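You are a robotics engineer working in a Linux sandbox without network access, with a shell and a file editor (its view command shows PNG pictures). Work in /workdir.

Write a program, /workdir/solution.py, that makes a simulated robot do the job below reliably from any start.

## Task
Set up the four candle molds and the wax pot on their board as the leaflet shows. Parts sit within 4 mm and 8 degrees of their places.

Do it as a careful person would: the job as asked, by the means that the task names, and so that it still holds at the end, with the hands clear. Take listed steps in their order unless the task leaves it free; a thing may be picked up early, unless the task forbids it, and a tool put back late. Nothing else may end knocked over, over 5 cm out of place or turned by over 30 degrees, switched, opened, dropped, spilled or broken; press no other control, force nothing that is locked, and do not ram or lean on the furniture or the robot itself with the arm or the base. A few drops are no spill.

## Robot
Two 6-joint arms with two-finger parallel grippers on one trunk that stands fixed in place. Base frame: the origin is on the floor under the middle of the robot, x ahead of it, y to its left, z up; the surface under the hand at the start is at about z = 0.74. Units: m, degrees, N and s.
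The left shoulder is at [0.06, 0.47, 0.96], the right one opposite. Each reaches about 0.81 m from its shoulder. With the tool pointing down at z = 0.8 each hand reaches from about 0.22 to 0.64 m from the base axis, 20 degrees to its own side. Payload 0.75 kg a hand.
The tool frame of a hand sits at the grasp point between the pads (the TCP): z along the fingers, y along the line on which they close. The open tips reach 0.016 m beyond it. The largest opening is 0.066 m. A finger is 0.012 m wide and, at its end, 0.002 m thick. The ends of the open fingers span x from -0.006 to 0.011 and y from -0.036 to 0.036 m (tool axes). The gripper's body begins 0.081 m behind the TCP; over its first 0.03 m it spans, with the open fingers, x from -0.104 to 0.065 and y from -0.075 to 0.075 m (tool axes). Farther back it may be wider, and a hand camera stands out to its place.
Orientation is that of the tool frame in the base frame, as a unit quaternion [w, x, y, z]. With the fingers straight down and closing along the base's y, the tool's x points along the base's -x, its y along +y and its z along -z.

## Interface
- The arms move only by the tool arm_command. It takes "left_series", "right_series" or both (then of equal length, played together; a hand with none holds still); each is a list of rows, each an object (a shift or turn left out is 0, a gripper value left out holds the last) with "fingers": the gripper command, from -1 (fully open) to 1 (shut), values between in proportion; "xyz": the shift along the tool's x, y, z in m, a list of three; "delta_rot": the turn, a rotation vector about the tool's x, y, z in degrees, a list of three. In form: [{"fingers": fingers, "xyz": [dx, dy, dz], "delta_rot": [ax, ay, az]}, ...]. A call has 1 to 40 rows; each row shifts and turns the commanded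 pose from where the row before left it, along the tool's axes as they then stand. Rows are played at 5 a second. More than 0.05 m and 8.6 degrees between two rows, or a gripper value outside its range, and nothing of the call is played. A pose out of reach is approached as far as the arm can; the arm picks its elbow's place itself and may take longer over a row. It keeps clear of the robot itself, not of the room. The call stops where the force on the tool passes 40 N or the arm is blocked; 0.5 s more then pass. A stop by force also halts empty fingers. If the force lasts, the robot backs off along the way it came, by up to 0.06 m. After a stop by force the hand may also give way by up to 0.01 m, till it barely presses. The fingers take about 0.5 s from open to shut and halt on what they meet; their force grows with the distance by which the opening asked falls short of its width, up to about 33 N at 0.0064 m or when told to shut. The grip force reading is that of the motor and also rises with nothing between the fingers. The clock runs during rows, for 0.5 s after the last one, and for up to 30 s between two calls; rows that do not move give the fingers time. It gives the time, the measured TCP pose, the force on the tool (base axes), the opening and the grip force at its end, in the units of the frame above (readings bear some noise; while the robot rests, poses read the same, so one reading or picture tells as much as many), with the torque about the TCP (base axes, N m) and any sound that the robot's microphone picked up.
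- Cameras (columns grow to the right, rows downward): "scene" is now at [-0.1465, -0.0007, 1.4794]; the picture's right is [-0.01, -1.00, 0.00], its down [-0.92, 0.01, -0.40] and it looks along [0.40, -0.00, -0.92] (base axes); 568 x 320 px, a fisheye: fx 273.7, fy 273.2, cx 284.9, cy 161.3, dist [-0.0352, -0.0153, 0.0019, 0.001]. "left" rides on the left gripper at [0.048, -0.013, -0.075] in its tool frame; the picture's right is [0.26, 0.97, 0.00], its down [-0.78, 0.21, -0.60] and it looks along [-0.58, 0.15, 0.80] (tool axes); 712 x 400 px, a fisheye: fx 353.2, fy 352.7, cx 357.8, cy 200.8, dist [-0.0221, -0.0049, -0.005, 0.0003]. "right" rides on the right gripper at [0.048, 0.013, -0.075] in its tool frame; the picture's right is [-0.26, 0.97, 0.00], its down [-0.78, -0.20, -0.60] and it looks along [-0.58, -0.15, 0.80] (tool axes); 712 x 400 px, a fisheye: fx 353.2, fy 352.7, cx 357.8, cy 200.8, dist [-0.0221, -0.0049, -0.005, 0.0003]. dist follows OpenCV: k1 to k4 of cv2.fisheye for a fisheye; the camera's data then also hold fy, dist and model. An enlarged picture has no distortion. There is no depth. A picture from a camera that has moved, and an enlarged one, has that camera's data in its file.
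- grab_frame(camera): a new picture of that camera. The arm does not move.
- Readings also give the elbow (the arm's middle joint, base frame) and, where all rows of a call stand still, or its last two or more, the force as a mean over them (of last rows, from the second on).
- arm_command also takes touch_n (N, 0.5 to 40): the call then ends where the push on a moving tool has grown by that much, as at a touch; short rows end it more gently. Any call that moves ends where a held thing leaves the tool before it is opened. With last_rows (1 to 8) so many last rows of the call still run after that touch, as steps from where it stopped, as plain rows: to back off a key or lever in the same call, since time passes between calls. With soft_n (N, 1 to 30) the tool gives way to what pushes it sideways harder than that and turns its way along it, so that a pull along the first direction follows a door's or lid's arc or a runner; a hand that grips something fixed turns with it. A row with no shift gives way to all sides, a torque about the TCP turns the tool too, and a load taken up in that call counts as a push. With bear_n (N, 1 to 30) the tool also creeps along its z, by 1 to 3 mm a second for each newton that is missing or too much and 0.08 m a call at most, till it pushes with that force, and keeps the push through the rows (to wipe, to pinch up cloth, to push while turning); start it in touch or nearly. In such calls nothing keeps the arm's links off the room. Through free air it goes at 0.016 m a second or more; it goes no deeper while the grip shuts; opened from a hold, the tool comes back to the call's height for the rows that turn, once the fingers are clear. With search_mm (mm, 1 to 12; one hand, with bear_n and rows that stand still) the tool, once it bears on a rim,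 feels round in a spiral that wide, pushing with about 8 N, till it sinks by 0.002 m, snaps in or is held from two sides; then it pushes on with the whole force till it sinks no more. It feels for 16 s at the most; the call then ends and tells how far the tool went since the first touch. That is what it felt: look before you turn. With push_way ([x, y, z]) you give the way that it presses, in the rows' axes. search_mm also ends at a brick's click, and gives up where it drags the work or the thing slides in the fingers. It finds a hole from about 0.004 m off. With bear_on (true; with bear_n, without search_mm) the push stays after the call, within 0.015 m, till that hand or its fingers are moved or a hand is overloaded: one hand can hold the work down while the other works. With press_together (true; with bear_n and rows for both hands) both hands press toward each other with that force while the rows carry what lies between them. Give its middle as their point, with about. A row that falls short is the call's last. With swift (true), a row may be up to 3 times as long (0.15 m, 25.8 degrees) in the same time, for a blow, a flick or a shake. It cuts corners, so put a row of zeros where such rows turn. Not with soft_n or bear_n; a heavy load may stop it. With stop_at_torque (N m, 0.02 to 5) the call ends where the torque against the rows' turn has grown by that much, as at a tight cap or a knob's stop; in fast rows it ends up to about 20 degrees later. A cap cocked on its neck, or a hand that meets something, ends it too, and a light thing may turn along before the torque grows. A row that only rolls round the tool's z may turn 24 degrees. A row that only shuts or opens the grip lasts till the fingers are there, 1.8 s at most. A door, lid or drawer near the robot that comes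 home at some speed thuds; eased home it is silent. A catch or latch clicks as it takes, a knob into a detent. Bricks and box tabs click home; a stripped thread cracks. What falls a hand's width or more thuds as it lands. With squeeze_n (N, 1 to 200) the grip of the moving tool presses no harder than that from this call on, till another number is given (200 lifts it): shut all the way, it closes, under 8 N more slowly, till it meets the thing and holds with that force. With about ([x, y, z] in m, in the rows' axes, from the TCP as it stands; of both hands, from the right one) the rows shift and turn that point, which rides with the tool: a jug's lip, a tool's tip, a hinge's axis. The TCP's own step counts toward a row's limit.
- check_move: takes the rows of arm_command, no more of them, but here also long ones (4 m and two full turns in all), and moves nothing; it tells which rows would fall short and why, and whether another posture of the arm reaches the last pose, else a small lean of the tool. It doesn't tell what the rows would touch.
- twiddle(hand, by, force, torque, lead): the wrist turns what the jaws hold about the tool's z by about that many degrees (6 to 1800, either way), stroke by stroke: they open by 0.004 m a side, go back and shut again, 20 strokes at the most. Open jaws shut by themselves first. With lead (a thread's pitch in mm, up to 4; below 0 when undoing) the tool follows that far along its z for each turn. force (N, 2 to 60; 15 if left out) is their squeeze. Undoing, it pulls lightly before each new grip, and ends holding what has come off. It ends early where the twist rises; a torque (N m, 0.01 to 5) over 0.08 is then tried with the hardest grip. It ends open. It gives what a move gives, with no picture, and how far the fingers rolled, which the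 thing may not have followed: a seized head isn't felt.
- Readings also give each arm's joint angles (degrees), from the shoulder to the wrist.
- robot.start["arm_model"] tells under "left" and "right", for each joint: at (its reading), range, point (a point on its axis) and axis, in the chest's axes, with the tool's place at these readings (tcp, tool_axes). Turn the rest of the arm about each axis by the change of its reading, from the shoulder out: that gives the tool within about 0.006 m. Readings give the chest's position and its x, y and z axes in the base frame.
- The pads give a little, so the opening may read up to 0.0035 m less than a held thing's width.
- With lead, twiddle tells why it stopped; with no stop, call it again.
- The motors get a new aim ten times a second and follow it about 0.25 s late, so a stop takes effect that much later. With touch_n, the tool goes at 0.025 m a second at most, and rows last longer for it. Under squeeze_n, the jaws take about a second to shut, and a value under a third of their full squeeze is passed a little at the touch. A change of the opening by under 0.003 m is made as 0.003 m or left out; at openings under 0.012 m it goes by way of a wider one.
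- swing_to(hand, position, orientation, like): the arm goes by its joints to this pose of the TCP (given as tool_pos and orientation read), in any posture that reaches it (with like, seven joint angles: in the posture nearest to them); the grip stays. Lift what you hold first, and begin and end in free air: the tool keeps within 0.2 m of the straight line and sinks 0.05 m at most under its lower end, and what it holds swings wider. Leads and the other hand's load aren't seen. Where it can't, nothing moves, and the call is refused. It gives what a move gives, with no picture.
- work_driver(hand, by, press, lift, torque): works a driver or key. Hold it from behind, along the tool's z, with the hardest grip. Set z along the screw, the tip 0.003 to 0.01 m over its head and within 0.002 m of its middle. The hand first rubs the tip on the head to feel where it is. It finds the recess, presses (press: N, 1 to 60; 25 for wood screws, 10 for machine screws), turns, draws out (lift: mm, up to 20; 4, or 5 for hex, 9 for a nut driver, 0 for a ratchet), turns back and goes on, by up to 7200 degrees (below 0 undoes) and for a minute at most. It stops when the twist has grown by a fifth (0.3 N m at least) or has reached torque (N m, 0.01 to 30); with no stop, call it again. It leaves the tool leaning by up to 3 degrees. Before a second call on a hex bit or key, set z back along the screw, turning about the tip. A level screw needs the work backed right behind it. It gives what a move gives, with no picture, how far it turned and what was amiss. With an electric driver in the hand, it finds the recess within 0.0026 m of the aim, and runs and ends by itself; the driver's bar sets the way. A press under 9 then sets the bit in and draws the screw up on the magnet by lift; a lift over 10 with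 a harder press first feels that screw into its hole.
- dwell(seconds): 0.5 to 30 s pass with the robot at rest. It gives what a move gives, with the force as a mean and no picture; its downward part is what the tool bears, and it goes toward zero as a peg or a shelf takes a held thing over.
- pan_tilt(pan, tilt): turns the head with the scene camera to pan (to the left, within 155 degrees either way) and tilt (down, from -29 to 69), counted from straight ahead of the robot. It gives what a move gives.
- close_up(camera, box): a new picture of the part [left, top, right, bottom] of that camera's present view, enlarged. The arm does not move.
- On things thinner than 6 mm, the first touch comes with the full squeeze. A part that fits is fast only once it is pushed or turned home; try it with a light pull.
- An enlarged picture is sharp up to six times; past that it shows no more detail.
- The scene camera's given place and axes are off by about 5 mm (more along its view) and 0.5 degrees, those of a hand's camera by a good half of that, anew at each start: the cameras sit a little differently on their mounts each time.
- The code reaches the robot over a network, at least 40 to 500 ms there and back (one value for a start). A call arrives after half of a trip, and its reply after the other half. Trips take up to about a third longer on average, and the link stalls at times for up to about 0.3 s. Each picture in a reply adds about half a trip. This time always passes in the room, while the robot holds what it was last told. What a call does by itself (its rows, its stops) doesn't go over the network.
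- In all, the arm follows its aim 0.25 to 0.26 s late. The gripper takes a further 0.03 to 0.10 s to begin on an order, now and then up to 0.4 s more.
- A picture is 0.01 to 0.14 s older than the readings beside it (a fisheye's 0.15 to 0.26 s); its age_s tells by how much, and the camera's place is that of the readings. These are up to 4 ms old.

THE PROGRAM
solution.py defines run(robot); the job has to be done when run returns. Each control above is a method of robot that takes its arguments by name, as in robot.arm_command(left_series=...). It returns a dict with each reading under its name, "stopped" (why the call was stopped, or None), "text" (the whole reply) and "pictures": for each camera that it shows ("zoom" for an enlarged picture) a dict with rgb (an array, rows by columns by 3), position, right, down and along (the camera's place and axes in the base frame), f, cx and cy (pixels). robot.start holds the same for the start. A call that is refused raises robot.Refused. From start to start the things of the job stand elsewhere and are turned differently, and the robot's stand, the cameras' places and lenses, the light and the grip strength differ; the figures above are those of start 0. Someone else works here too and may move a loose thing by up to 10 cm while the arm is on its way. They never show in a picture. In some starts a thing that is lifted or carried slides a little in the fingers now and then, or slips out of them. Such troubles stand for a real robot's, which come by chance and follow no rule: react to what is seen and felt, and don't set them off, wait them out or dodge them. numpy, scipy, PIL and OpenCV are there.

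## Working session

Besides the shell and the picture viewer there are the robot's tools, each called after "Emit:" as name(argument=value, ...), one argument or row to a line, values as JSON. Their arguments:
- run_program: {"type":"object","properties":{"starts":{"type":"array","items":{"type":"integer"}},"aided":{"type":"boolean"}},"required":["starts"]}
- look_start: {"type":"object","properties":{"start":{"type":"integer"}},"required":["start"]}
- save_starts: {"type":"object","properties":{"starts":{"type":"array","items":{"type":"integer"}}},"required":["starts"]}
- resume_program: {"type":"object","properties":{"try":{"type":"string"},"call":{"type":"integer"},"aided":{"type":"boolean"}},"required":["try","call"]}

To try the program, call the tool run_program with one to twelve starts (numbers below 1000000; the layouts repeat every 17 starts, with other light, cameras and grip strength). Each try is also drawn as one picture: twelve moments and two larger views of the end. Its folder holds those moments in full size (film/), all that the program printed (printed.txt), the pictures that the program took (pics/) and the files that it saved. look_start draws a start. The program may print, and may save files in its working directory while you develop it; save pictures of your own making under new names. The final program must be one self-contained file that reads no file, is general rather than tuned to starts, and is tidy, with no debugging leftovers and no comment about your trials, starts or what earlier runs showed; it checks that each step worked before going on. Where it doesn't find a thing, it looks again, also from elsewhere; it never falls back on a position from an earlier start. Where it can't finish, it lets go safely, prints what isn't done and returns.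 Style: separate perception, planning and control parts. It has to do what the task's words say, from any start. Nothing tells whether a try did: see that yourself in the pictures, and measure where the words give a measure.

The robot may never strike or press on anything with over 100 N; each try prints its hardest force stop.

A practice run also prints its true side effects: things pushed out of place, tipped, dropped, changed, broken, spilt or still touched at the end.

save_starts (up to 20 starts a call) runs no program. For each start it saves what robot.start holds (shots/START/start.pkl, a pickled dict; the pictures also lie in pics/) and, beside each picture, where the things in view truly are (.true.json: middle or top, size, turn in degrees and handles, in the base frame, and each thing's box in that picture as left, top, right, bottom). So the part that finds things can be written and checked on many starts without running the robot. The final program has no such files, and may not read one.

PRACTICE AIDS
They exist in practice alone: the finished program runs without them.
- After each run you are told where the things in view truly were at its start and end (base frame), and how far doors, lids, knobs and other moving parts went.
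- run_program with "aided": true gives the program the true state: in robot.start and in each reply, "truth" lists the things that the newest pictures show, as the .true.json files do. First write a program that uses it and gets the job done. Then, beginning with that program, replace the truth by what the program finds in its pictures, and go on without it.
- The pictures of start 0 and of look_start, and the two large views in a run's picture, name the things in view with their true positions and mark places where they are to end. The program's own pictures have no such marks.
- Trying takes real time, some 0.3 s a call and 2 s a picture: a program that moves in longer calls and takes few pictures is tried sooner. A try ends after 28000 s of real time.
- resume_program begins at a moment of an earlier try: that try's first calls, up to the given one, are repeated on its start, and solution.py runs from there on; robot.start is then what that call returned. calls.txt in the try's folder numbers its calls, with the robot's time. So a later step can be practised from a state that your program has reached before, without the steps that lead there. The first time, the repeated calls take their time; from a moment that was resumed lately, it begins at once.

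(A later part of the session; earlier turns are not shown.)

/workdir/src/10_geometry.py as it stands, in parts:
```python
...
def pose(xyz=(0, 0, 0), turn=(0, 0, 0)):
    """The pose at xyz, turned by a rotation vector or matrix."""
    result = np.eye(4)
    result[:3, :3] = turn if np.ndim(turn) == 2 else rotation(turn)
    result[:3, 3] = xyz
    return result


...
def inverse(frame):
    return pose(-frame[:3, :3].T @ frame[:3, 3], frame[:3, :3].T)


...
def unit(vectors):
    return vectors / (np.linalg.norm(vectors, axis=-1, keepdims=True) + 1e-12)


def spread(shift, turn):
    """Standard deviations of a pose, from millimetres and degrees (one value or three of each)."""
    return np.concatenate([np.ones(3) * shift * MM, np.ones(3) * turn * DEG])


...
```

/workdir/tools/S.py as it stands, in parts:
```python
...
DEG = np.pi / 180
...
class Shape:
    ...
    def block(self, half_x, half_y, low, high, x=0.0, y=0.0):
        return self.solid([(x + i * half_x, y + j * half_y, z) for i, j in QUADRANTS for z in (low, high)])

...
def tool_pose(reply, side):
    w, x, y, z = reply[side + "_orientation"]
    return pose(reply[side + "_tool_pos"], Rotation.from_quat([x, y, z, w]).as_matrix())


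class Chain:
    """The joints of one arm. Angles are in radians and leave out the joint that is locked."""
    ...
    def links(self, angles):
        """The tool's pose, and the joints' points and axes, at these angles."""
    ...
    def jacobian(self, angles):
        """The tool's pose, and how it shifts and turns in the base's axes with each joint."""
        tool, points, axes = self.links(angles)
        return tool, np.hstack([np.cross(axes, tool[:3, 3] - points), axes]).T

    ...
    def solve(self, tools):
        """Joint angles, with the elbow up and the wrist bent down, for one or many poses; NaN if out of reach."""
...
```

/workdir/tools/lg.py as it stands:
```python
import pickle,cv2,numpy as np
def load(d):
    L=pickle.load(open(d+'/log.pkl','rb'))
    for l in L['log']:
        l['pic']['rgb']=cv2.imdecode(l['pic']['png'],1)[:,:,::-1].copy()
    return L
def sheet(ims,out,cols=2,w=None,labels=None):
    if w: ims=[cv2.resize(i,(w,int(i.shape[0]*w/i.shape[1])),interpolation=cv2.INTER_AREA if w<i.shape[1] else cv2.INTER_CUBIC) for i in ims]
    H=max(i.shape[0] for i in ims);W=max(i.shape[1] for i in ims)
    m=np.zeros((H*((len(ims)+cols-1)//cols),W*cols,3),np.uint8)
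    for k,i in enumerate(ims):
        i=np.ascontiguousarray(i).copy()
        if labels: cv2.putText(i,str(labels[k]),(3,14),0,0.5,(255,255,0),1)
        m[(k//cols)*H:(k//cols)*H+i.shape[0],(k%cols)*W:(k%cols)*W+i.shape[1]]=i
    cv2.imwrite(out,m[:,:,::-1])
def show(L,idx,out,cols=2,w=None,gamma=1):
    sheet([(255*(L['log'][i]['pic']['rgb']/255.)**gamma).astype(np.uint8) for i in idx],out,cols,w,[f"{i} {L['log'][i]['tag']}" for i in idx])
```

```bash
cd /workdir/tools; cat > t10.py <<'EOF'
from ba import *
import pickle,sys
def grav(c,q):
    T,P,A=c.links(q);g=np.array([0,0,-9.81])
    ms=[(1,0.8,P[1]+0.75*(P[2]-P[1])),(2,0.32,P[2]+0.5*(P[3]-P[2])),(3,0.41,P[3]+0.5*(P[4]-P[3])),(4,0.12,P[4]+0.4*(P[5]-P[4])),(5,0.6,T[:3,3]-0.115*T[:3,2]-0.005*T[:3,0])]
    return np.array([sum(A[i]@np.cross(p-P[i],m*g) for k,m,p in ms if k>=i) for i in range(6)])
def feats(c,q,dirn,use):
    T,J=c.jacobian(q);R=T[:3,:3];p=T[:3,3]-[0.45,0,0.77];F={};tau=grav(c,q)
    F['base']=(np.block([[np.eye(3),np.cross(np.eye(3),p).T],[np.zeros((3,3)),np.eye(3)]]),spread((2,2,1),(0.05,0.05,0.5)))
    F['off']=(J,np.ones(6)*2*DEG)
    F['tool']=(np.block([[R,0*R],[0*R,R]]),spread(0.7,0.3))
    F['comp']=(J*tau,np.array([1,0.3,0.3,1,1,1])*DEG)
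    F['sgn']=(J*np.tanh(tau/0.05),np.ones(6)*0.3*DEG)
    F['dir']=(J*dirn,np.ones(6)*0.3*DEG)
    F['scale']=(J*(q-np.array([45,30,70,0,75,0])*DEG),np.ones(6)*0.02)
    _,P,A=c.links(q)
    F['len']=(np.vstack([np.array([unit(P[2]-P[1]),unit(P[4]-P[2])]).T,np.zeros((3,2))]),np.ones(2)*0.002)
    return np.hstack([F[k][0] for k in use]),np.concatenate([F[k][1] for k in use]),[(k,len(F[k][1])) for k in use]
if __name__=='__main__':
 for run in sys.argv[1:]:
  D=pickle.load(open(f'cal_{run}.pkl','rb'))
  for h in('left','right'):
    c=Chain(D['start'],h);O=[o for o in D['out'] if o['h']==h and o['support']>0.8]
    M=Rotation.from_matrix([(inverse(tool_pose(o['r'],h))@o['read'])[:3,:3] for o in O]).mean().as_matrix()
    M=pose(np.mean([(inverse(tool_pose(o['r'],h))@o['read'])[:3,3] for o in O],0),M)
    E=[];Q=[];DR=[]
    for o in O:
        q=np.array(o['r'][h+'_joint angles'])[c.moving]*DEG
        A=o['read']@inverse(M);B=o['cam']@inverse(D['mount'][h])
        E.append(np.r_[B[:3,3]-A[:3,3],Rotation.from_matrix(B[:3,:3]@A[:3,:3].T).as_rotvec()]);Q.append(q)
        dirn=np.zeros(6)
        for k in range(o['move']-1,-1,-1):
            dq=q-np.array(D['moves'][k]['r'][h+'_joint angles'])[c.moving]*DEG
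            dirn=np.where((dirn==0)&(np.abs(dq)>0.25*DEG),np.sign(dq),dirn)
            if dirn.all(): break
        DR.append(dirn)
    W=1/spread(0.4,0.1)
    for use in (['base','off','tool'],['base','off','tool','comp'],['base','off','tool','comp','sgn'],['base','off','tool','comp','dir'],['base','off','tool','comp','scale'],['base','off','tool','comp','len'],['base','off','tool','comp','sgn','dir','scale','len']):
        F=np.array([feats(c,q,d,use)[0] for q,d in zip(Q,DR)]);_,pr,nm=feats(c,Q[0],DR[0],use)
        A=(F*W[:,None]).reshape(-1,F.shape[2]);y=(np.array(E)*W).ravel()
        th=np.linalg.solve(A.T@A+np.diag(pr**-2.),A.T@y);res=np.array(E)-F@th
        print(run,h,use[3:],(res.std(0)*[1e3,1e3,1e3,57,57,57]).round(2))
    k=0
    for n,m in nm: print('   ',n,(th[k:k+m]*(57.3 if n in('off','comp','sgn','dir') else np.array([1e3,1e3,1e3,57,57,57])[:m] if n!='scale' else 100)).round(2));k+=m
EOF
python3 t10.py 008_start10 008_start13
```

```text
008_start10 left [] [0.75 0.24 0.28 0.04 0.19 0.03]
008_start10 left ['comp'] [0.72 0.26 0.28 0.05 0.19 0.03]
008_start10 left ['comp', 'sgn'] [0.73 0.26 0.28 0.05 0.19 0.03]
008_start10 left ['comp', 'dir'] [0.71 0.27 0.27 0.05 0.19 0.03]
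008_start10 left ['comp', 'scale'] [0.7  0.27 0.27 0.05 0.18 0.03]
008_start10 left ['comp', 'len'] [0.71 0.26 0.29 0.05 0.19 0.03]
008_start10 left ['comp', 'sgn', 'dir', 'scale', 'len'] [0.71 0.27 0.26 0.06 0.18 0.03]
    base [-2.67  1.64  1.49  0.03  0.    0.65]
    off [ 0.34  0.91 -0.23 -0.69 -1.44 -3.1 ]
    tool [ 1.   -0.03 -0.88  0.04  0.17  0.07]
    comp [ 0.   -0.06 -0.03 -0.   -0.5   0.02]
    sgn [ 0.    0.02 -0.01 -0.01  0.06  0.04]
    dir [-0.01 -0.   -0.01 -0.01  0.   -0.01]
    scale [-0.23  0.33  0.28  0.14  0.06 -0.01]
    len [-0.34 -0.71]
008_start10 right [] [0.89 0.34 0.39 0.1  0.23 0.03]
008_start10 right ['comp'] [0.89 0.34 0.35 0.08 0.23 0.04]
008_start10 right ['comp', 'sgn'] [0.89 0.34 0.35 0.08 0.23 0.03]
008_start10 right ['comp', 'dir'] [0.89 0.35 0.36 0.08 0.23 0.04]
008_start10 right ['comp', 'scale'] [0.91 0.33 0.31 0.08 0.22 0.03]
008_start10 right ['comp', 'len'] [0.9  0.34 0.31 0.07 0.23 0.04]
008_start10 right ['comp', 'sgn', 'dir', 'scale', 'len'] [0.91 0.34 0.3  0.07 0.22 0.03]
    base [1.57 0.61 2.16 0.2  0.37 0.53]
    off [-0.16 -0.16 -0.05  0.36  0.98  1.09]
    tool [ 0.08  0.27  1.03 -0.09  0.14  0.02]
    comp [ 0.    0.01 -0.02  0.83  0.99  0.01]
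    sgn [ 0.   -0.   -0.    0.02  0.03  0.02]
    dir [-0.01 -0.01 -0.01 -0.   -0.01 -0.02]
    scale [0.14 0.53 0.46 0.38 0.69 0.02]
    len [-1.23  0.48]
008_start13 left [] [1.08 0.49 0.68 0.1  0.31 0.06]
008_start13 left ['comp'] [1.1  0.49 0.65 0.1  0.3  0.06]
008_start13 left ['comp', 'sgn'] [1.09 0.5  0.65 0.1  0.3  0.06]
008_start13 left ['comp', 'dir'] [1.11 0.48 0.64 0.11 0.29 0.07]
008_start13 left ['comp', 'scale'] [1.1  0.52 0.62 0.11 0.28 0.08]
008_start13 left ['comp', 'len'] [1.09 0.49 0.63 0.1  0.3  0.06]
008_start13 left ['comp', 'sgn', 'dir', 'scale', 'len'] [1.   0.58 0.62 0.12 0.25 0.08]
    base [-4.76  4.67  1.11 -0.17  0.02  0.42]
    off [ 0.49  0.58  2.34 -0.59 -1.86  0.79]
    tool [ 0.42  0.16 -0.15 -0.02  0.16 -0.02]
    comp [ 0.   -0.07 -0.52  0.19  0.38 -0.06]
    sgn [ 0.    0.01  0.05  0.02 -0.09 -0.11]
    dir [ 0.02 -0.01 -0.01  0.    0.   -0.02]
    scale [-0.71 -1.   -1.85  0.39 -1.02  0.02]
    len [3.63 3.58]
008_start13 right [] [0.82 0.31 0.41 0.1  0.29 0.03]
008_start13 right ['comp'] [0.78 0.34 0.39 0.09 0.27 0.05]
008_start13 right ['comp', 'sgn'] [0.78 0.34 0.39 0.09 0.27 0.05]
008_start13 right ['comp', 'dir'] [0.78 0.33 0.38 0.08 0.27 0.05]
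008_start13 right ['comp', 'scale'] [0.76 0.32 0.39 0.09 0.27 0.06]
008_start13 right ['comp', 'len'] [0.77 0.34 0.4  0.09 0.27 0.05]
008_start13 right ['comp', 'sgn', 'dir', 'scale', 'len'] [0.71 0.36 0.37 0.1  0.25 0.06]
    base [-2.13 -2.45  3.32 -0.03  0.1  -0.09]
    off [-0.65 -0.21 -0.17  2.55 -1.33  1.37]
    tool [ 0.42 -0.2   0.47 -0.05  0.01  0.03]
    comp [ 0.    0.14 -0.26 -0.55  0.55  0.06]
    sgn [ 0.   -0.   -0.    0.    0.07  0.11]
    dir [ 0.01 -0.01 -0.03 -0.02 -0.03 -0.03]
    scale [ 0.47 -0.54  1.39 -0.47  1.08  0.05]
    len [-2.08 -4.16]
```

```bash
cd /workdir; ls; ls tools src runs; cat src/00_head.py src/10_geometry.py src/20_shape.py src/21_models.py
```

```text
pics
runs
shots
solution.py
src
start0
tools
view
runs:
002_start1
003_start1
004_start1
005_start1
006_start1
007_start1
008_start10
008_start13

src:
00_head.py
10_geometry.py
20_shape.py
21_models.py
30_view.py
40_kin.py

tools:
S.py
ba.py
build.py
cal_008_start10.pkl
cal_008_start13.pkl
cams006.pkl
cams006b.pkl
exp2.py
exp3.py
exp_head.py
lg.py
mont.py
t1.py
t10.py
t2.py
t3.py
t4.py
t5.py
t6.py
t7.py
t8.py
t9.py
"""Sets up the candle mold set on its board, step by step as its leaflet shows.

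Perception fits edge models of the parts to enlarged camera pictures and learns how far the arms' readings are off.
Planning picks a hand and a grasp that reach and clear both ends of each move, with a hand-over where one arm can't.
Control steers the soft arms by their joint readings and sets the parts down under the eye of the cameras.
Lengths are in metres; a pose is a 4 x 4 matrix; a part's own frame has its origin in the middle of its foot.
"""
import itertools
from dataclasses import dataclass, field

import cv2
import numpy as np
from scipy.spatial import ConvexHull
from scipy.spatial.transform import Rotation

MM = 0.001
DEG = np.pi / 180
TABLE_Z = 0.74
# ======================================================================================================================
# Geometry
# ======================================================================================================================


def rotation(vector):
    return cv2.Rodrigues(np.array(vector, float))[0]


def pose(xyz=(0, 0, 0), turn=(0, 0, 0)):
    """The pose at xyz, turned by a rotation vector or matrix."""
    result = np.eye(4)
    result[:3, :3] = turn if np.ndim(turn) == 2 else rotation(turn)
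    result[:3, 3] = xyz
    return result


def upright(x, y, z, yaw=0.0):
    return pose((x, y, z), (0, 0, yaw))


def inverse(frame):
    return pose(-frame[:3, :3].T @ frame[:3, 3], frame[:3, :3].T)


def carry(frame, points):
    return np.asarray(points) @ frame[:3, :3].T + frame[:3, 3]


def shifted(frame, xyz):
    """The pose moved along the base's axes."""
    return pose(xyz) @ frame


def raised(frame, height):
    return shifted(frame, (0, 0, height))


def nudged(frame, step):
    """The pose moved by a shift and a rotation vector in its own axes."""
    return frame @ pose(step[:3], step[3:])


def step_between(start, end):
    """The step that nudges start into end."""
    change = inverse(start) @ end
    return np.concatenate([change[:3, 3], Rotation.from_matrix(change[:3, :3]).as_rotvec()])


def apart(first, second):
    """Distance and angle between two poses."""
    step = step_between(first, second)
    return np.linalg.norm(step[:3]), np.linalg.norm(step[3:])


def yaw_of(frame):
    return np.arctan2(frame[1, 0], frame[0, 0])


def lean_of(frame):
    return np.arccos(np.clip(frame[2, 2], -1, 1))


def wrapped(angle, period=2 * np.pi):
    return (angle + period / 2) % period - period / 2


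def unit(vectors):
    return vectors / (np.linalg.norm(vectors, axis=-1, keepdims=True) + 1e-12)


def spread(shift, turn):
    """Standard deviations of a pose, from millimetres and degrees (one value or three of each)."""
    return np.concatenate([np.ones(3) * shift * MM, np.ones(3) * turn * DEG])


class Convex:
    """A convex solid, kept as its bounding planes."""

    def __init__(self, corners):
        hull = ConvexHull(corners)
        planes = hull.equations[np.unique(hull.equations.round(6), axis=0, return_index=True)[1]]
        self.normals, self.offsets = planes[:, :3], planes[:, 3]
        self.corners = np.asarray(corners, float)[hull.vertices]
        self.faces = np.asarray(corners, float)[hull.simplices]

    def distance(self, points):
        """How far the points lie outside; near corners this is less than the true distance."""
        return (points @ self.normals.T + self.offsets).max(axis=-1)

    def hides(self, eye, points, margin):
        """Which lines of sight from the eye to the points enter the solid, grown by the margin."""
        at_eye = self.normals @ eye + self.offsets - margin
        rate = (points - eye) @ self.normals.T
        crossing = -at_eye / np.where(np.abs(rate) < 1e-12, 1e-12, rate)
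        enters = np.where(rate < 0, crossing, 0).max(axis=1)
        leaves = np.where(rate >= 0, crossing, 1).min(axis=1)
        return (enters > 0) & (enters < np.minimum(leaves, 1))
# ======================================================================================================================
# Models of the things (their measures are in millimetres)
# ======================================================================================================================


class Shape:
    """The edges that a camera can see on a thing, and the solids that make it up."""

    def __init__(self, colour=None, spacing=1.5):
        self.colour, self.spacing = colour, spacing
        self.points, self.tangents = np.zeros((0, 3)), np.zeros((0, 3))
        self.barrels, self.solids = [], []

    def samples(self, points, tangents):
        self.points = np.vstack([self.points, points * MM])
        self.tangents = np.vstack([self.tangents, unit(np.broadcast_to(tangents, points.shape))])
        return self

    def line(self, start, end):
        start, end = np.array(start, float), np.array(end, float)
        length = np.linalg.norm(end - start)
        inset = min(0.25, 1.2 / length)
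        fractions = np.linspace(inset, 1 - inset, max(3, round(length / self.spacing)))
        return self.samples(start + fractions[:, None] * (end - start), end - start)

    def loop(self, corners):
        for start, end in zip(corners, np.roll(corners, -1, axis=0)):
            self.line(start, end)
        return self

    def rectangle(self, half_x, half_y, z, x=0.0, y=0.0):
        return self.loop([(x + i * half_x, y + j * half_y, z) for i, j in QUADRANTS])

    def circle(self, radius, z, x=0.0):
        angles = np.linspace(0, 2 * np.pi, max(16, round(2 * np.pi * radius / self.spacing)), endpoint=False)
        cos, sin, zero = np.cos(angles), np.sin(angles), 0 * angles
        return self.samples(np.c_[x + radius * cos, radius * sin, zero + z], np.c_[-sin, cos, zero])

    def solid(self, corners):
        self.solids.append(Convex(np.array(corners, float) * MM))
        return self

    def block(self, half_x, half_y, low, high, x=0.0, y=0.0):
        return self.solid([(x + i * half_x, y + j * half_y, z) for i, j in QUADRANTS for z in (low, high)])

    def uprights(self, half_x, half_y, low, high, x=0.0, y=0.0):
        for i, j in QUADRANTS:
            self.line((x + i * half_x, y + j * half_y, low), (x + i * half_x, y + j * half_y, high))
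        return self

    def box(self, half_x, half_y, low, high, x=0.0, y=0.0):
        self.rectangle(half_x, half_y, low, x, y).rectangle(half_x, half_y, high, x, y)
        return self.uprights(half_x, half_y, low, high, x, y).block(half_x, half_y, low, high, x, y)

    def cylinder(self, radius, low, high):
        """A round solid about the z axis, whose two outline edges depend on where it is seen from."""
        self.barrels.append((radius * MM, np.arange(low + 1.5, high - 1.4, self.spacing) * MM))
        angles = np.arange(24) * np.pi / 12
        return self.solid([(radius * np.cos(a), radius * np.sin(a), z) for a in angles for z in (low, high)])

    def edges(self, eye):
        """Points and tangents of the edges that the thing doesn't hide itself from an eye in its frame."""
        points, tangents = [self.points], [self.tangents]
        for radius, heights in self.barrels:
            aside = np.arccos(min(1.0, radius / (np.hypot(eye[0], eye[1]) + 1e-9)))
            for angle in np.arctan2(eye[1], eye[0]) + np.array([aside, -aside]) if aside > 0.3 else ():
                points.append(np.outer(heights, (0, 0, 1)) + (radius * np.cos(angle), radius * np.sin(angle), 0))
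                tangents.append(np.tile((0.0, 0.0, 1.0), (len(heights), 1)))
        points, tangents = np.vstack(points), np.vstack(tangents)
        seen = ~self.hides(eye, points, -0.15 * MM)
        return points[seen], tangents[seen]

    def hides(self, eye, points, margin):
        hidden = np.zeros(len(points), bool)
        for solid in self.solids:
            hidden |= solid.hides(eye, points, margin)
        return hidden

    def distance(self, points):
        return np.min([solid.distance(points) for solid in self.solids], axis=0)


QUADRANTS = ((1, 1), (-1, 1), (-1, -1), (1, -1))
# Hue range in degrees and saturation range, after white balance on the table.
COLOURS = {"wood": ((15, 48), (0.25, 1)), "green": ((80, 160), (0.2, 1)), "red": ((-15, 18), (0.45, 1)),
           "blue": ((190, 235), (0.3, 1)), "brass": ((32, 58), (0.4, 1)), "brown": ((5, 38), (0.2, 1))}

BOARD_TOP, BOARD_FLOOR = 28, 8
PILLAR_X, POCKET_XS, POT_X = -150, (-62, 6, 74), 152
FINGER_TIP = np.array([2.5, 0, 16]) * MM


def board_shape():
    shape = Shape("wood", 2.5).rectangle(200, 50, BOARD_TOP).rectangle(200, 50, 2).block(200, 50, 0, BOARD_TOP - 1.2)
    shape.spacing = 1.8
    shape.rectangle(30.6, 30.6, BOARD_TOP, PILLAR_X).rectangle(29.6, 29.6, BOARD_TOP - 1, PILLAR_X)
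    shape.rectangle(24.95, 24.95, BOARD_TOP - 0.3, PILLAR_X)
    for side in (-1, 1):
        shape.rectangle(5.55, 20, BOARD_TOP + 0.15, PILLAR_X + side * 38.5)
    for x in POCKET_XS:
        shape.circle(22.1, BOARD_TOP, x)
    return shape.circle(28.4, BOARD_TOP, POT_X)


def finger_edges(width):
    """The outline of both fingers as the hand's own camera sees them when they are wide open."""
    shape = Shape(None, 1.0)
    for side in (-1, 1):
        gap, mirror = np.array([0, width / MM / 2, 0]), np.array([1, side, 1])
        for start, end in (((7.4, 0, 16), (-2.4, 0, 16)), ((-2.4, 0, 16), (-18.1, 4.35, -28)),
                           ((7.4, 2.28, 16), (14.8, 17.7, -20))):
            shape.line((gap + start) * mirror, (gap + end) * mirror)
    return shape


def hand_shape(width, camera_y):
    """The fingers at an opening, the rail, the camera, its bracket and the wrist, in the tool's frame."""
    blade = [(x, y, 16) for x in (-2.4, 7.4) for y in (0, 2.3)] + [(x, y, -41) for x in (-23, 19.5) for y in (5.3, 26.5)]
    root = [(x, y, z) for x, z in ((-23, -41), (20, -40), (28, -46), (28, -56), (21, -76), (-28, -76), (-28, -56))
            for y in (5, 27)]
    shape = Shape()
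    for side in (-1, 1):
        for piece in (blade, root):
            shape.solid((np.array(piece) + (0, width / MM / 2, 0)) * (1, side, 1))
    shape.block(31, 77, -112, -76).block(17, 18, -100, -67, 50, camera_y / MM)
    return shape.block(43, 28, -150, -92, -63).block(36, 36, -235, -112)
```

```bash
cd /workdir; cat src/30_view.py src/40_kin.py; cat tools/build.py tools/exp2.py tools/lg.py
```

```text
# ======================================================================================================================
# Perception: pictures, and fitting models to them
# ======================================================================================================================


class View:
    """An enlarged picture, which has no distortion."""

    def __init__(self, picture, white=None):
        self.rgb = cv2.GaussianBlur(picture["rgb"].astype(np.float32), (0, 0), 0.9)
        self.size = np.array(self.rgb.shape[1::-1])
        self.focal, self.centre = picture["f"], np.array([picture["cx"], picture["cy"]])
        self.read_pose = camera_pose(picture)
        self.white = np.ones(3, np.float32) if white is None else white
        self.masks, self.fields = {}, {}

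    def project(self, points):
        return points[..., :2] / np.maximum(points[..., 2:], 1e-4) * self.focal + self.centre

    def rays(self, pixels):
        flat = (np.asarray(pixels, float) - self.centre) / self.focal
        return np.concatenate([flat, np.ones(flat.shape[:-1] + (1,))], axis=-1)

    def normals(self, points, tangents):
        """Unit normals in the picture of edges that are given in the camera's frame."""
        along = tangents[..., :2] * points[..., 2:] - points[..., :2] * tangents[..., 2:]
        return unit(along[..., ::-1] * (1, -1))

    def contains(self, points, border=4):
        pixels = self.project(points)
        return (points[..., 2] > 0.01) & ((pixels > border) & (pixels < self.size - 1 - border)).all(axis=-1)

    def mask(self, colour):
        """Which pixels have one of the COLOURS."""
        if colour not in self.masks:
            if "hsv" not in self.masks:
                self.masks["hsv"] = cv2.split(cv2.cvtColor(self.rgb / self.white / 255, cv2.COLOR_RGB2HSV))
            hue, saturation, value = self.masks["hsv"]
            hues, saturations = COLOURS[colour]
            self.masks[colour] = (((hue - hues[0]) % 360 <= hues[1] - hues[0]) & (value > 0.06)
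                                  & (saturation >= saturations[0]) & (saturation <= saturations[1])).astype(np.uint8)
        return self.masks[colour]

    def near(self, colour):
        """1 on and just beside pixels of the colour, else 0."""
        if colour is None:
            return np.ones(self.rgb.shape[:2], np.float32)
        return cv2.dilate(self.mask(colour), np.ones((7, 7), np.uint8)).astype(np.float32)

    def edge_field(self, colour, blur):
        """Edge directions as doubled angles, weighted by contrast and blurred; at half the picture's size."""
        if colour not in self.fields:
            small = cv2.resize(self.rgb, None, fx=0.5, fy=0.5, interpolation=cv2.INTER_AREA)
            dx, dy = (cv2.Sobel(small, cv2.CV_32F, *order) / 8 for order in ((1, 0), (0, 1)))
            xx, yy, xy = (dx * dx).sum(axis=2), (dy * dy).sum(axis=2), (dx * dy).sum(axis=2)
            weight = self.near(colour)[::2, ::2] / (xx + yy + 8.0 ** 2)
            self.fields[colour] = np.dstack([(xx - yy) * weight, 2 * xy * weight])
        return cv2.GaussianBlur(self.fields[colour], (0, 0), max(0.6, blur / 2)) * max(1.0, blur / 2)

    def edges_across(self, pixels, normals, reach, colour):
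        """Offsets and weights of the strongest edges on lines of the given reach through the pixels."""
        offsets = np.arange(-reach - 2, reach + 3)
        lines = pixels[:, None] + offsets[None, :, None] * normals[:, None]
        sideways = (normals[:, ::-1] * (1, -1))[:, None]
        profile = np.mean([sample(self.rgb, lines + k * sideways) for k in (-2.5, 0, 2.5)], axis=0)
        slope = np.linalg.norm(profile[:, 2:] - profile[:, :-2], axis=2) / 2
        before, here, after = slope[:, :-2], slope[:, 1:-1], slope[:, 2:]
        strength = np.where((here > before) & (here >= after) & (here > 1.3), here, 0)
        strength = strength * sample(self.near(colour), lines[:, 2:-2])
        exact = offsets[2:-2] + np.clip(0.5 * (before - after) / np.minimum(before - 2 * here + after, -1e-6), -1, 1)
        best = np.argsort(-strength, axis=1)[:, :5]
        strength = np.take_along_axis(strength, best, axis=1)
        return np.take_along_axis(exact, best, axis=1), strength / (strength + 4.0)


def camera_pose(picture):
    axes = Rotation.from_matrix(np.column_stack([picture["right"], picture["down"], picture["along"]]))
    return pose(picture["position"], axes.as_matrix())


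def sample(image, pixels):
    pixels = pixels.astype(np.float32)
    return cv2.remap(image, pixels[..., 0], pixels[..., 1], cv2.INTER_LINEAR, borderMode=cv2.BORDER_REPLICATE)


@dataclass(eq=False)
class Body:
    """A camera or a thing, with what is known of its pose.

    The spread holds the standard deviations of the pose along and about the body's own axes; a body with none is
    fixed. With an anchor, it is the pose relative to that other body that is known so well.
    """
    pose: np.ndarray
    shape: Shape = None
    spread: np.ndarray = None
    anchor: "Body" = None


class Sighting:
    """The edges of one thing in one picture."""

    def __init__(self, view, camera, thing, blockers=()):
        self.view, self.camera, self.thing, self.blockers = view, camera, thing, blockers
        self.pick_edges()

    def relative(self):
        return inverse(self.camera.pose) @ self.thing.pose

    def pick_edges(self, most=420):
        """Takes the model's edge points that should be visible from where the camera is thought to be."""
        relative = self.relative()
        points, tangents = self.thing.shape.edges(inverse(relative)[:3, 3])
        seen = carry(relative, points)
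        end_on = np.abs((unit(seen) * (tangents @ relative[:3, :3].T)).sum(axis=1)) > 0.995
        keep = np.flatnonzero(self.view.contains(seen) & ~end_on)
        for other in self.blockers:
            if other is not self.thing and len(keep):
                into_other = inverse(other.pose)
                there = carry(into_other @ self.thing.pose, points[keep])
                keep = keep[~other.shape.hides(carry(into_other, self.camera.pose[:3, 3]), there, 0.6 * MM)]
        keep = keep[::len(keep) // most + 1]
        self.points, self.tangents = points[keep], tangents[keep]

    def scale(self):
        """Pixels to the metre at the thing."""
        return self.view.focal / np.median(carry(self.relative(), self.points)[:, 2])

    def score(self, relatives, blur):
        """How well the picture's edges agree with each of many poses of the thing in the camera's frame."""
        every = len(self.points) // 140 + 1
        edge_field = self.view.edge_field(self.thing.shape.colour, blur)
        scores = []
        for chunk in np.array_split(relatives, len(relatives) // 2000 + 1):
            axes = chunk[:, :3, :3].transpose(0, 2, 1)
            points = self.points[::every] @ axes + chunk[:, None, :3, 3]
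            normals = self.view.normals(points, self.tangents[::every] @ axes)
            found = sample(edge_field, (self.view.project(points) - 0.5) / 2)
            x, y = normals[..., 0], normals[..., 1]
            agreement = found[..., 0] * (x * x - y * y) + found[..., 1] * 2 * x * y
            scores.append((agreement * self.view.contains(points)).mean(axis=1))
        return np.concatenate(scores)

    def measure(self, reach):
        """Looks for edges within reach (in pixels) of where the model's edges fall."""
        relative = self.relative()
        seen = carry(relative, self.points)
        self.pixels = self.view.project(seen)
        self.normals = self.view.normals(seen, self.tangents @ relative[:3, :3].T)
        self.offsets, self.weights = self.view.edges_across(self.pixels, self.normals, reach, self.thing.shape.colour)

    def misfit(self, tolerance):
        """For each model point the way to its likeliest edge, in pixels, and how far that match is trusted."""
        moved = ((self.view.project(carry(self.relative(), self.points)) - self.pixels) * self.normals).sum(axis=1)
        gaps = self.offsets - moved[:, None]
        trust = self.weights / (1 + (gaps / tolerance) ** 2) ** 2
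        best = trust.argmax(axis=1)[:, None]
        return np.take_along_axis(gaps, best, axis=1)[:, 0], np.take_along_axis(trust, best, axis=1)[:, 0]

    def slopes(self):
        """How the edges move, in pixels, with a step of the camera and with a step of the thing."""
        relative = self.relative()
        seen = carry(relative, self.points)
        pull = np.c_[self.normals, -(self.normals * seen[:, :2]).sum(axis=1) / seen[:, 2]] * self.view.focal
        pull /= seen[:, 2:]
        local = pull @ relative[:3, :3]
        return -np.c_[pull, np.cross(seen, pull)], np.c_[local, np.cross(self.points, local)]

    def support(self):
        """The share of the model's visible edge points that lie on an edge of the picture."""
        self.pick_edges()
        if len(self.points) < 12:
            return 0.0
        self.measure(4)
        limit = max(1.2, 0.3 * MM * self.scale())
        return float(((np.abs(self.offsets) < limit) & (self.weights > 0)).any(axis=1).mean())


def fit(sightings, reaches=(1.5 * MM, 0.7 * MM, 0.4 * MM), expected=None):
    """Moves the free bodies so that their edges meet those in the pictures; gives each one's remaining spread.

    expected holds the poses that the spreads refer to, where these differ from the bodies' present poses.
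    """
    bodies = list(dict.fromkeys(body for sighting in sightings for body in (sighting.camera, sighting.thing)))
    free = [body for body in bodies if body.spread is not None]
    place = {body: slice(6 * i, 6 * i + 6) for i, body in enumerate(free)}
    expected = {body: (expected or {}).get(body, anchored(body)) for body in free}
    known = np.diag(np.concatenate([body.spread ** -2.0 for body in free]))
    for reach in reaches:
        for sighting in sightings:
            sighting.pick_edges()
        usable = [sighting for sighting in sightings if len(sighting.points) >= 6]
        pixels = {sighting: max(1.5, reach * sighting.scale()) for sighting in usable}
        for sighting in usable:
            sighting.measure(int(1.5 * pixels[sighting]) + 2)
        for tightness in (1.0, 0.8, 0.65, 0.5):
            rows, gaps = [], []
            for body in free:
                row = np.zeros((6, 6 * len(free)))
                row[:, place[body]] = np.eye(6)
                if body.anchor in place:
                    row[:, place[body.anchor]] = -step_transfer(anchored(body))
                rows.append(row / body.spread[:, None])
                gaps.append(step_between(anchored(body), expected[body]) / body.spread)
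            for sighting in usable:
                gap, trust = sighting.misfit(max(1.0, tightness * pixels[sighting]))
                weight = np.sqrt(trust) / max(1.5, 0.4 * MM * sighting.scale())
                row = np.zeros((len(gap), 6 * len(free)))
                for body, slope in zip((sighting.camera, sighting.thing), sighting.slopes()):
                    if body in place:
                        row[:, place[body]] = slope
                rows.append(row * weight[:, None])
                gaps.append(gap * weight)
            rows = np.vstack(rows)
            known = rows.T @ rows
            step = np.linalg.solve(known, rows.T @ np.concatenate(gaps))
            for body in free:
                body.pose = nudged(body.pose, step[place[body]])
    deviations = np.sqrt(np.diag(np.linalg.inv(known)))
    return {body: deviations[place[body]] for body in free}


def anchored(body):
    return body.pose if body.anchor is None else inverse(body.anchor.pose) @ body.pose


def step_transfer(relative):
    """Turns a small step of a frame into the step of another frame that rides on it at the relative pose."""
    back = relative[:3, :3].T
    lever = np.cross(relative[:3, 3], np.eye(3))
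    return np.block([[back, back @ lever], [np.zeros((3, 3)), back]])


def grid_of_steps(ranges, strides):
    """Poses for all steps (x, y, z and turns about them) on a grid within the ranges."""
    axes = [np.arange(-(count := int(r / s + 0.5)), count + 1) * s for r, s in zip(ranges, strides)]
    steps = np.stack(np.meshgrid(*axes, indexing="ij"), axis=-1).reshape(-1, 6)
    poses = np.tile(np.eye(4), (len(steps), 1, 1))
    poses[:, :3, :3] = Rotation.from_rotvec(steps[:, 3:]).as_matrix()
    poses[:, :3, 3] = steps[:, :3]
    return poses
# ======================================================================================================================
# Kinematics
# ======================================================================================================================


def tool_pose(reply, side):
    w, x, y, z = reply[side + "_orientation"]
    return pose(reply[side + "_tool_pos"], Rotation.from_quat([x, y, z, w]).as_matrix())


class Chain:
    """The joints of one arm. Angles are in radians and leave out the joint that is locked."""

    def __init__(self, start, side):
        model = start["arm_model"][side]
        chest = pose(start["chest position"], np.array(start["chest axes"]).T)
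        self.moving = [i for i, (low, high) in enumerate(model["range"]) if high > low]
        self.rest = np.array(model["at"])[self.moving] * DEG
        self.low, self.high = np.array(model["range"])[self.moving].T * DEG
        self.points = carry(chest, np.array(model["point"])[self.moving])
        self.axes = unit(np.array(model["axis"])[self.moving] @ chest[:3, :3].T)
        self.tool = chest @ pose(model["tcp"], Rotation.from_matrix(np.array(model["tool_axes"]).T).as_matrix())
        self.measure_links()

    def links(self, angles):
        """The tool's pose, and the joints' points and axes, at these angles."""
        frame, points, axes = np.eye(4), np.empty((6, 3)), np.empty((6, 3))
        for i, (point, axis, change) in enumerate(zip(self.points, self.axes, angles - self.rest)):
            points[i], axes[i] = frame[:3, :3] @ point + frame[:3, 3], frame[:3, :3] @ axis
            turn = rotation(axis * change)
            frame = frame @ pose(point - turn @ point, turn)
        return frame @ self.tool, points, axes

    def forward(self, angles):
        return self.links(angles)[0]

    def jacobian(self, angles):
        """The tool's pose, and how it shifts and turns in the base's axes with each joint."""
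        tool, points, axes = self.links(angles)
        return tool, np.hstack([np.cross(axes, tool[:3, 3] - points), axes]).T

    def measure_links(self):
        """Finds the measures that the closed-form inverse needs, from the posture with a level forearm."""
        tool, points, axes = self.links(np.array([0, 0, 90, 0, 90, 0]) * DEG)
        self.shoulder, self.upper_arm = points[1], (points[2] - points[1])[[0, 2]]
        self.forearm, self.hand = np.linalg.norm(points[4] - points[2]), np.linalg.norm(tool[:3, 3] - points[4])
        self.signs = np.sign(axes[np.arange(6), [2, 1, 1, 0, 1, 2]]) * (1, 1, 1, 1, 1, -1)

    def solve(self, tools):
        """Joint angles, with the elbow up and the wrist bent down, for one or many poses; NaN if out of reach."""
        wrist = tools[..., :3, 3] - self.hand * tools[..., :3, 2] - self.shoulder
        out, up = np.hypot(wrist[..., 0], wrist[..., 1]), wrist[..., 2]
        span, upper = np.hypot(out, up), np.linalg.norm(self.upper_arm)
        opening = (upper ** 2 + span ** 2 - self.forearm ** 2) / (2 * upper * span)
        rise = np.arctan2(up, out) + np.arccos(np.where(np.abs(opening) < 1, opening, np.nan))
        pan = np.arctan2(wrist[..., 1], wrist[..., 0])
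        lift = np.arctan2(self.upper_arm[1], self.upper_arm[0]) - rise
        pitch = np.arctan2(upper * np.sin(rise) - up, out - upper * np.cos(rise))
        along = np.stack([np.cos(pan) * np.cos(pitch), np.sin(pan) * np.cos(pitch), -np.sin(pitch)], axis=-1)
        side = np.stack([-np.sin(pan), np.cos(pan), 0 * pan], axis=-1)
        seen = np.stack([along, side, np.cross(along, side)], axis=-2) @ tools[..., :3, :3]
        roll = np.arctan2(seen[..., 1, 2], -seen[..., 2, 2])
        bend = np.arccos(np.clip(seen[..., 0, 2], -1, 1))
        spin = np.arctan2(seen[..., 0, 1], -seen[..., 0, 0])
        return np.stack([pan, lift, pitch - lift + np.pi / 2, roll, bend, spin], axis=-1) * self.signs
import glob,sys
def build(out,extra=()):
    parts=[open(f).read().strip('\n') for f in sorted(glob.glob('/workdir/src/[0-9]*.py'))+list(extra)]
    open(out,'w').write('\n\n\n'.join(parts)+'\n')
if __name__=='__main__':
    build('/workdir/tools/S.py')
    if len(sys.argv)>1: build('/workdir/solution.py',[] if sys.argv[1]=='final' else sys.argv[1:])
import pickle
class X:
    def __init__(s,robot):
        s.robot=robot; s.r=robot.start; s.log=[]; s.moves=[]
        s.start=dict(robot.start)
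        s.ch={h:Chain(robot.start,h) for h in('left','right')}
        s.aim={h:tool_pose(s.r,h) for h in s.ch}
    def play(s,h,path,fingers=None,**kw):
        rows=[]
        for T in path:
            d=step_between(s.aim[h],T); s.aim[h]=T
            rows.append({'xyz':d[:3].tolist(),'delta_rot':(d[3:]/DEG).tolist()})
        if fingers is not None: rows[0]['fingers']=fingers
        for i in range(0,len(rows),40):
            s.r=s.robot.arm_command(**{h+'_series':rows[i:i+40]},**kw)
        s.moves.append(dict(h=h,path=np.array(path),r={k:v for k,v in s.r.items() if k not in('pictures','truth')}))
        if s.r['stopped'] or 'short' in s.r['text']: print(s.r['stopped'],s.r['text'][:300])
    def jpath(s,h,T):
        c=s.ch[h];a=c.solve(s.aim[h]);b=c.solve(T)
        for n in range(1,100):
            P=[c.forward(a+(b-a)*k/n) for k in range(1,n)]+[T]
            if all(d<0.04 and t<8*DEG for d,t in (apart(p,q) for p,q in zip([s.aim[h]]+P,P))): return P
    def go(s,h,T): s.play(h,s.jpath(h,T))
    def shot(s,cam,box=None,tag=''):
        r=s.robot.grab_frame(camera=cam) if box is None else s.robot.close_up(camera=cam,box=[int(b) for b in box])
        p=dict(r['pictures'][cam if box is None else 'zoom'])
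        p['png']=cv2.imencode('.png',p.pop('rgb')[:,:,::-1])[1]
        s.log.append(dict(cam=cam,box=box,tag=tag,pic=p,move=len(s.moves)-1,r={k:v for k,v in s.r.items() if k!='pictures'}))
    def save(s): pickle.dump(dict(start=s.start,log=s.log,moves=s.moves),open('log.pkl','wb'))
DOWN=pose(turn=np.diag([-1.,1,-1]))
import pickle,cv2,numpy as np
def load(d):
    L=pickle.load(open(d+'/log.pkl','rb'))
    for l in L['log']:
        l['pic']['rgb']=cv2.imdecode(l['pic']['png'],1)[:,:,::-1].copy()
    return L
def sheet(ims,out,cols=2,w=None,labels=None):
    if w: ims=[cv2.resize(i,(w,int(i.shape[0]*w/i.shape[1])),interpolation=cv2.INTER_AREA if w<i.shape[1] else cv2.INTER_CUBIC) for i in ims]
    H=max(i.shape[0] for i in ims);W=max(i.shape[1] for i in ims)
    m=np.zeros((H*((len(ims)+cols-1)//cols),W*cols,3),np.uint8)
    for k,i in enumerate(ims):
        i=np.ascontiguousarray(i).copy()
        if labels: cv2.putText(i,str(labels[k]),(3,14),0,0.5,(255,255,0),1)
        m[(k//cols)*H:(k//cols)*H+i.shape[0],(k%cols)*W:(k%cols)*W+i.shape[1]]=i
    cv2.imwrite(out,m[:,:,::-1])
def show(L,idx,out,cols=2,w=None,gamma=1):
    sheet([(255*(L['log'][i]['pic']['rgb']/255.)**gamma).astype(np.uint8) for i in idx],out,cols,w,[f"{i} {L['log'][i]['tag']}" for i in idx])
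```

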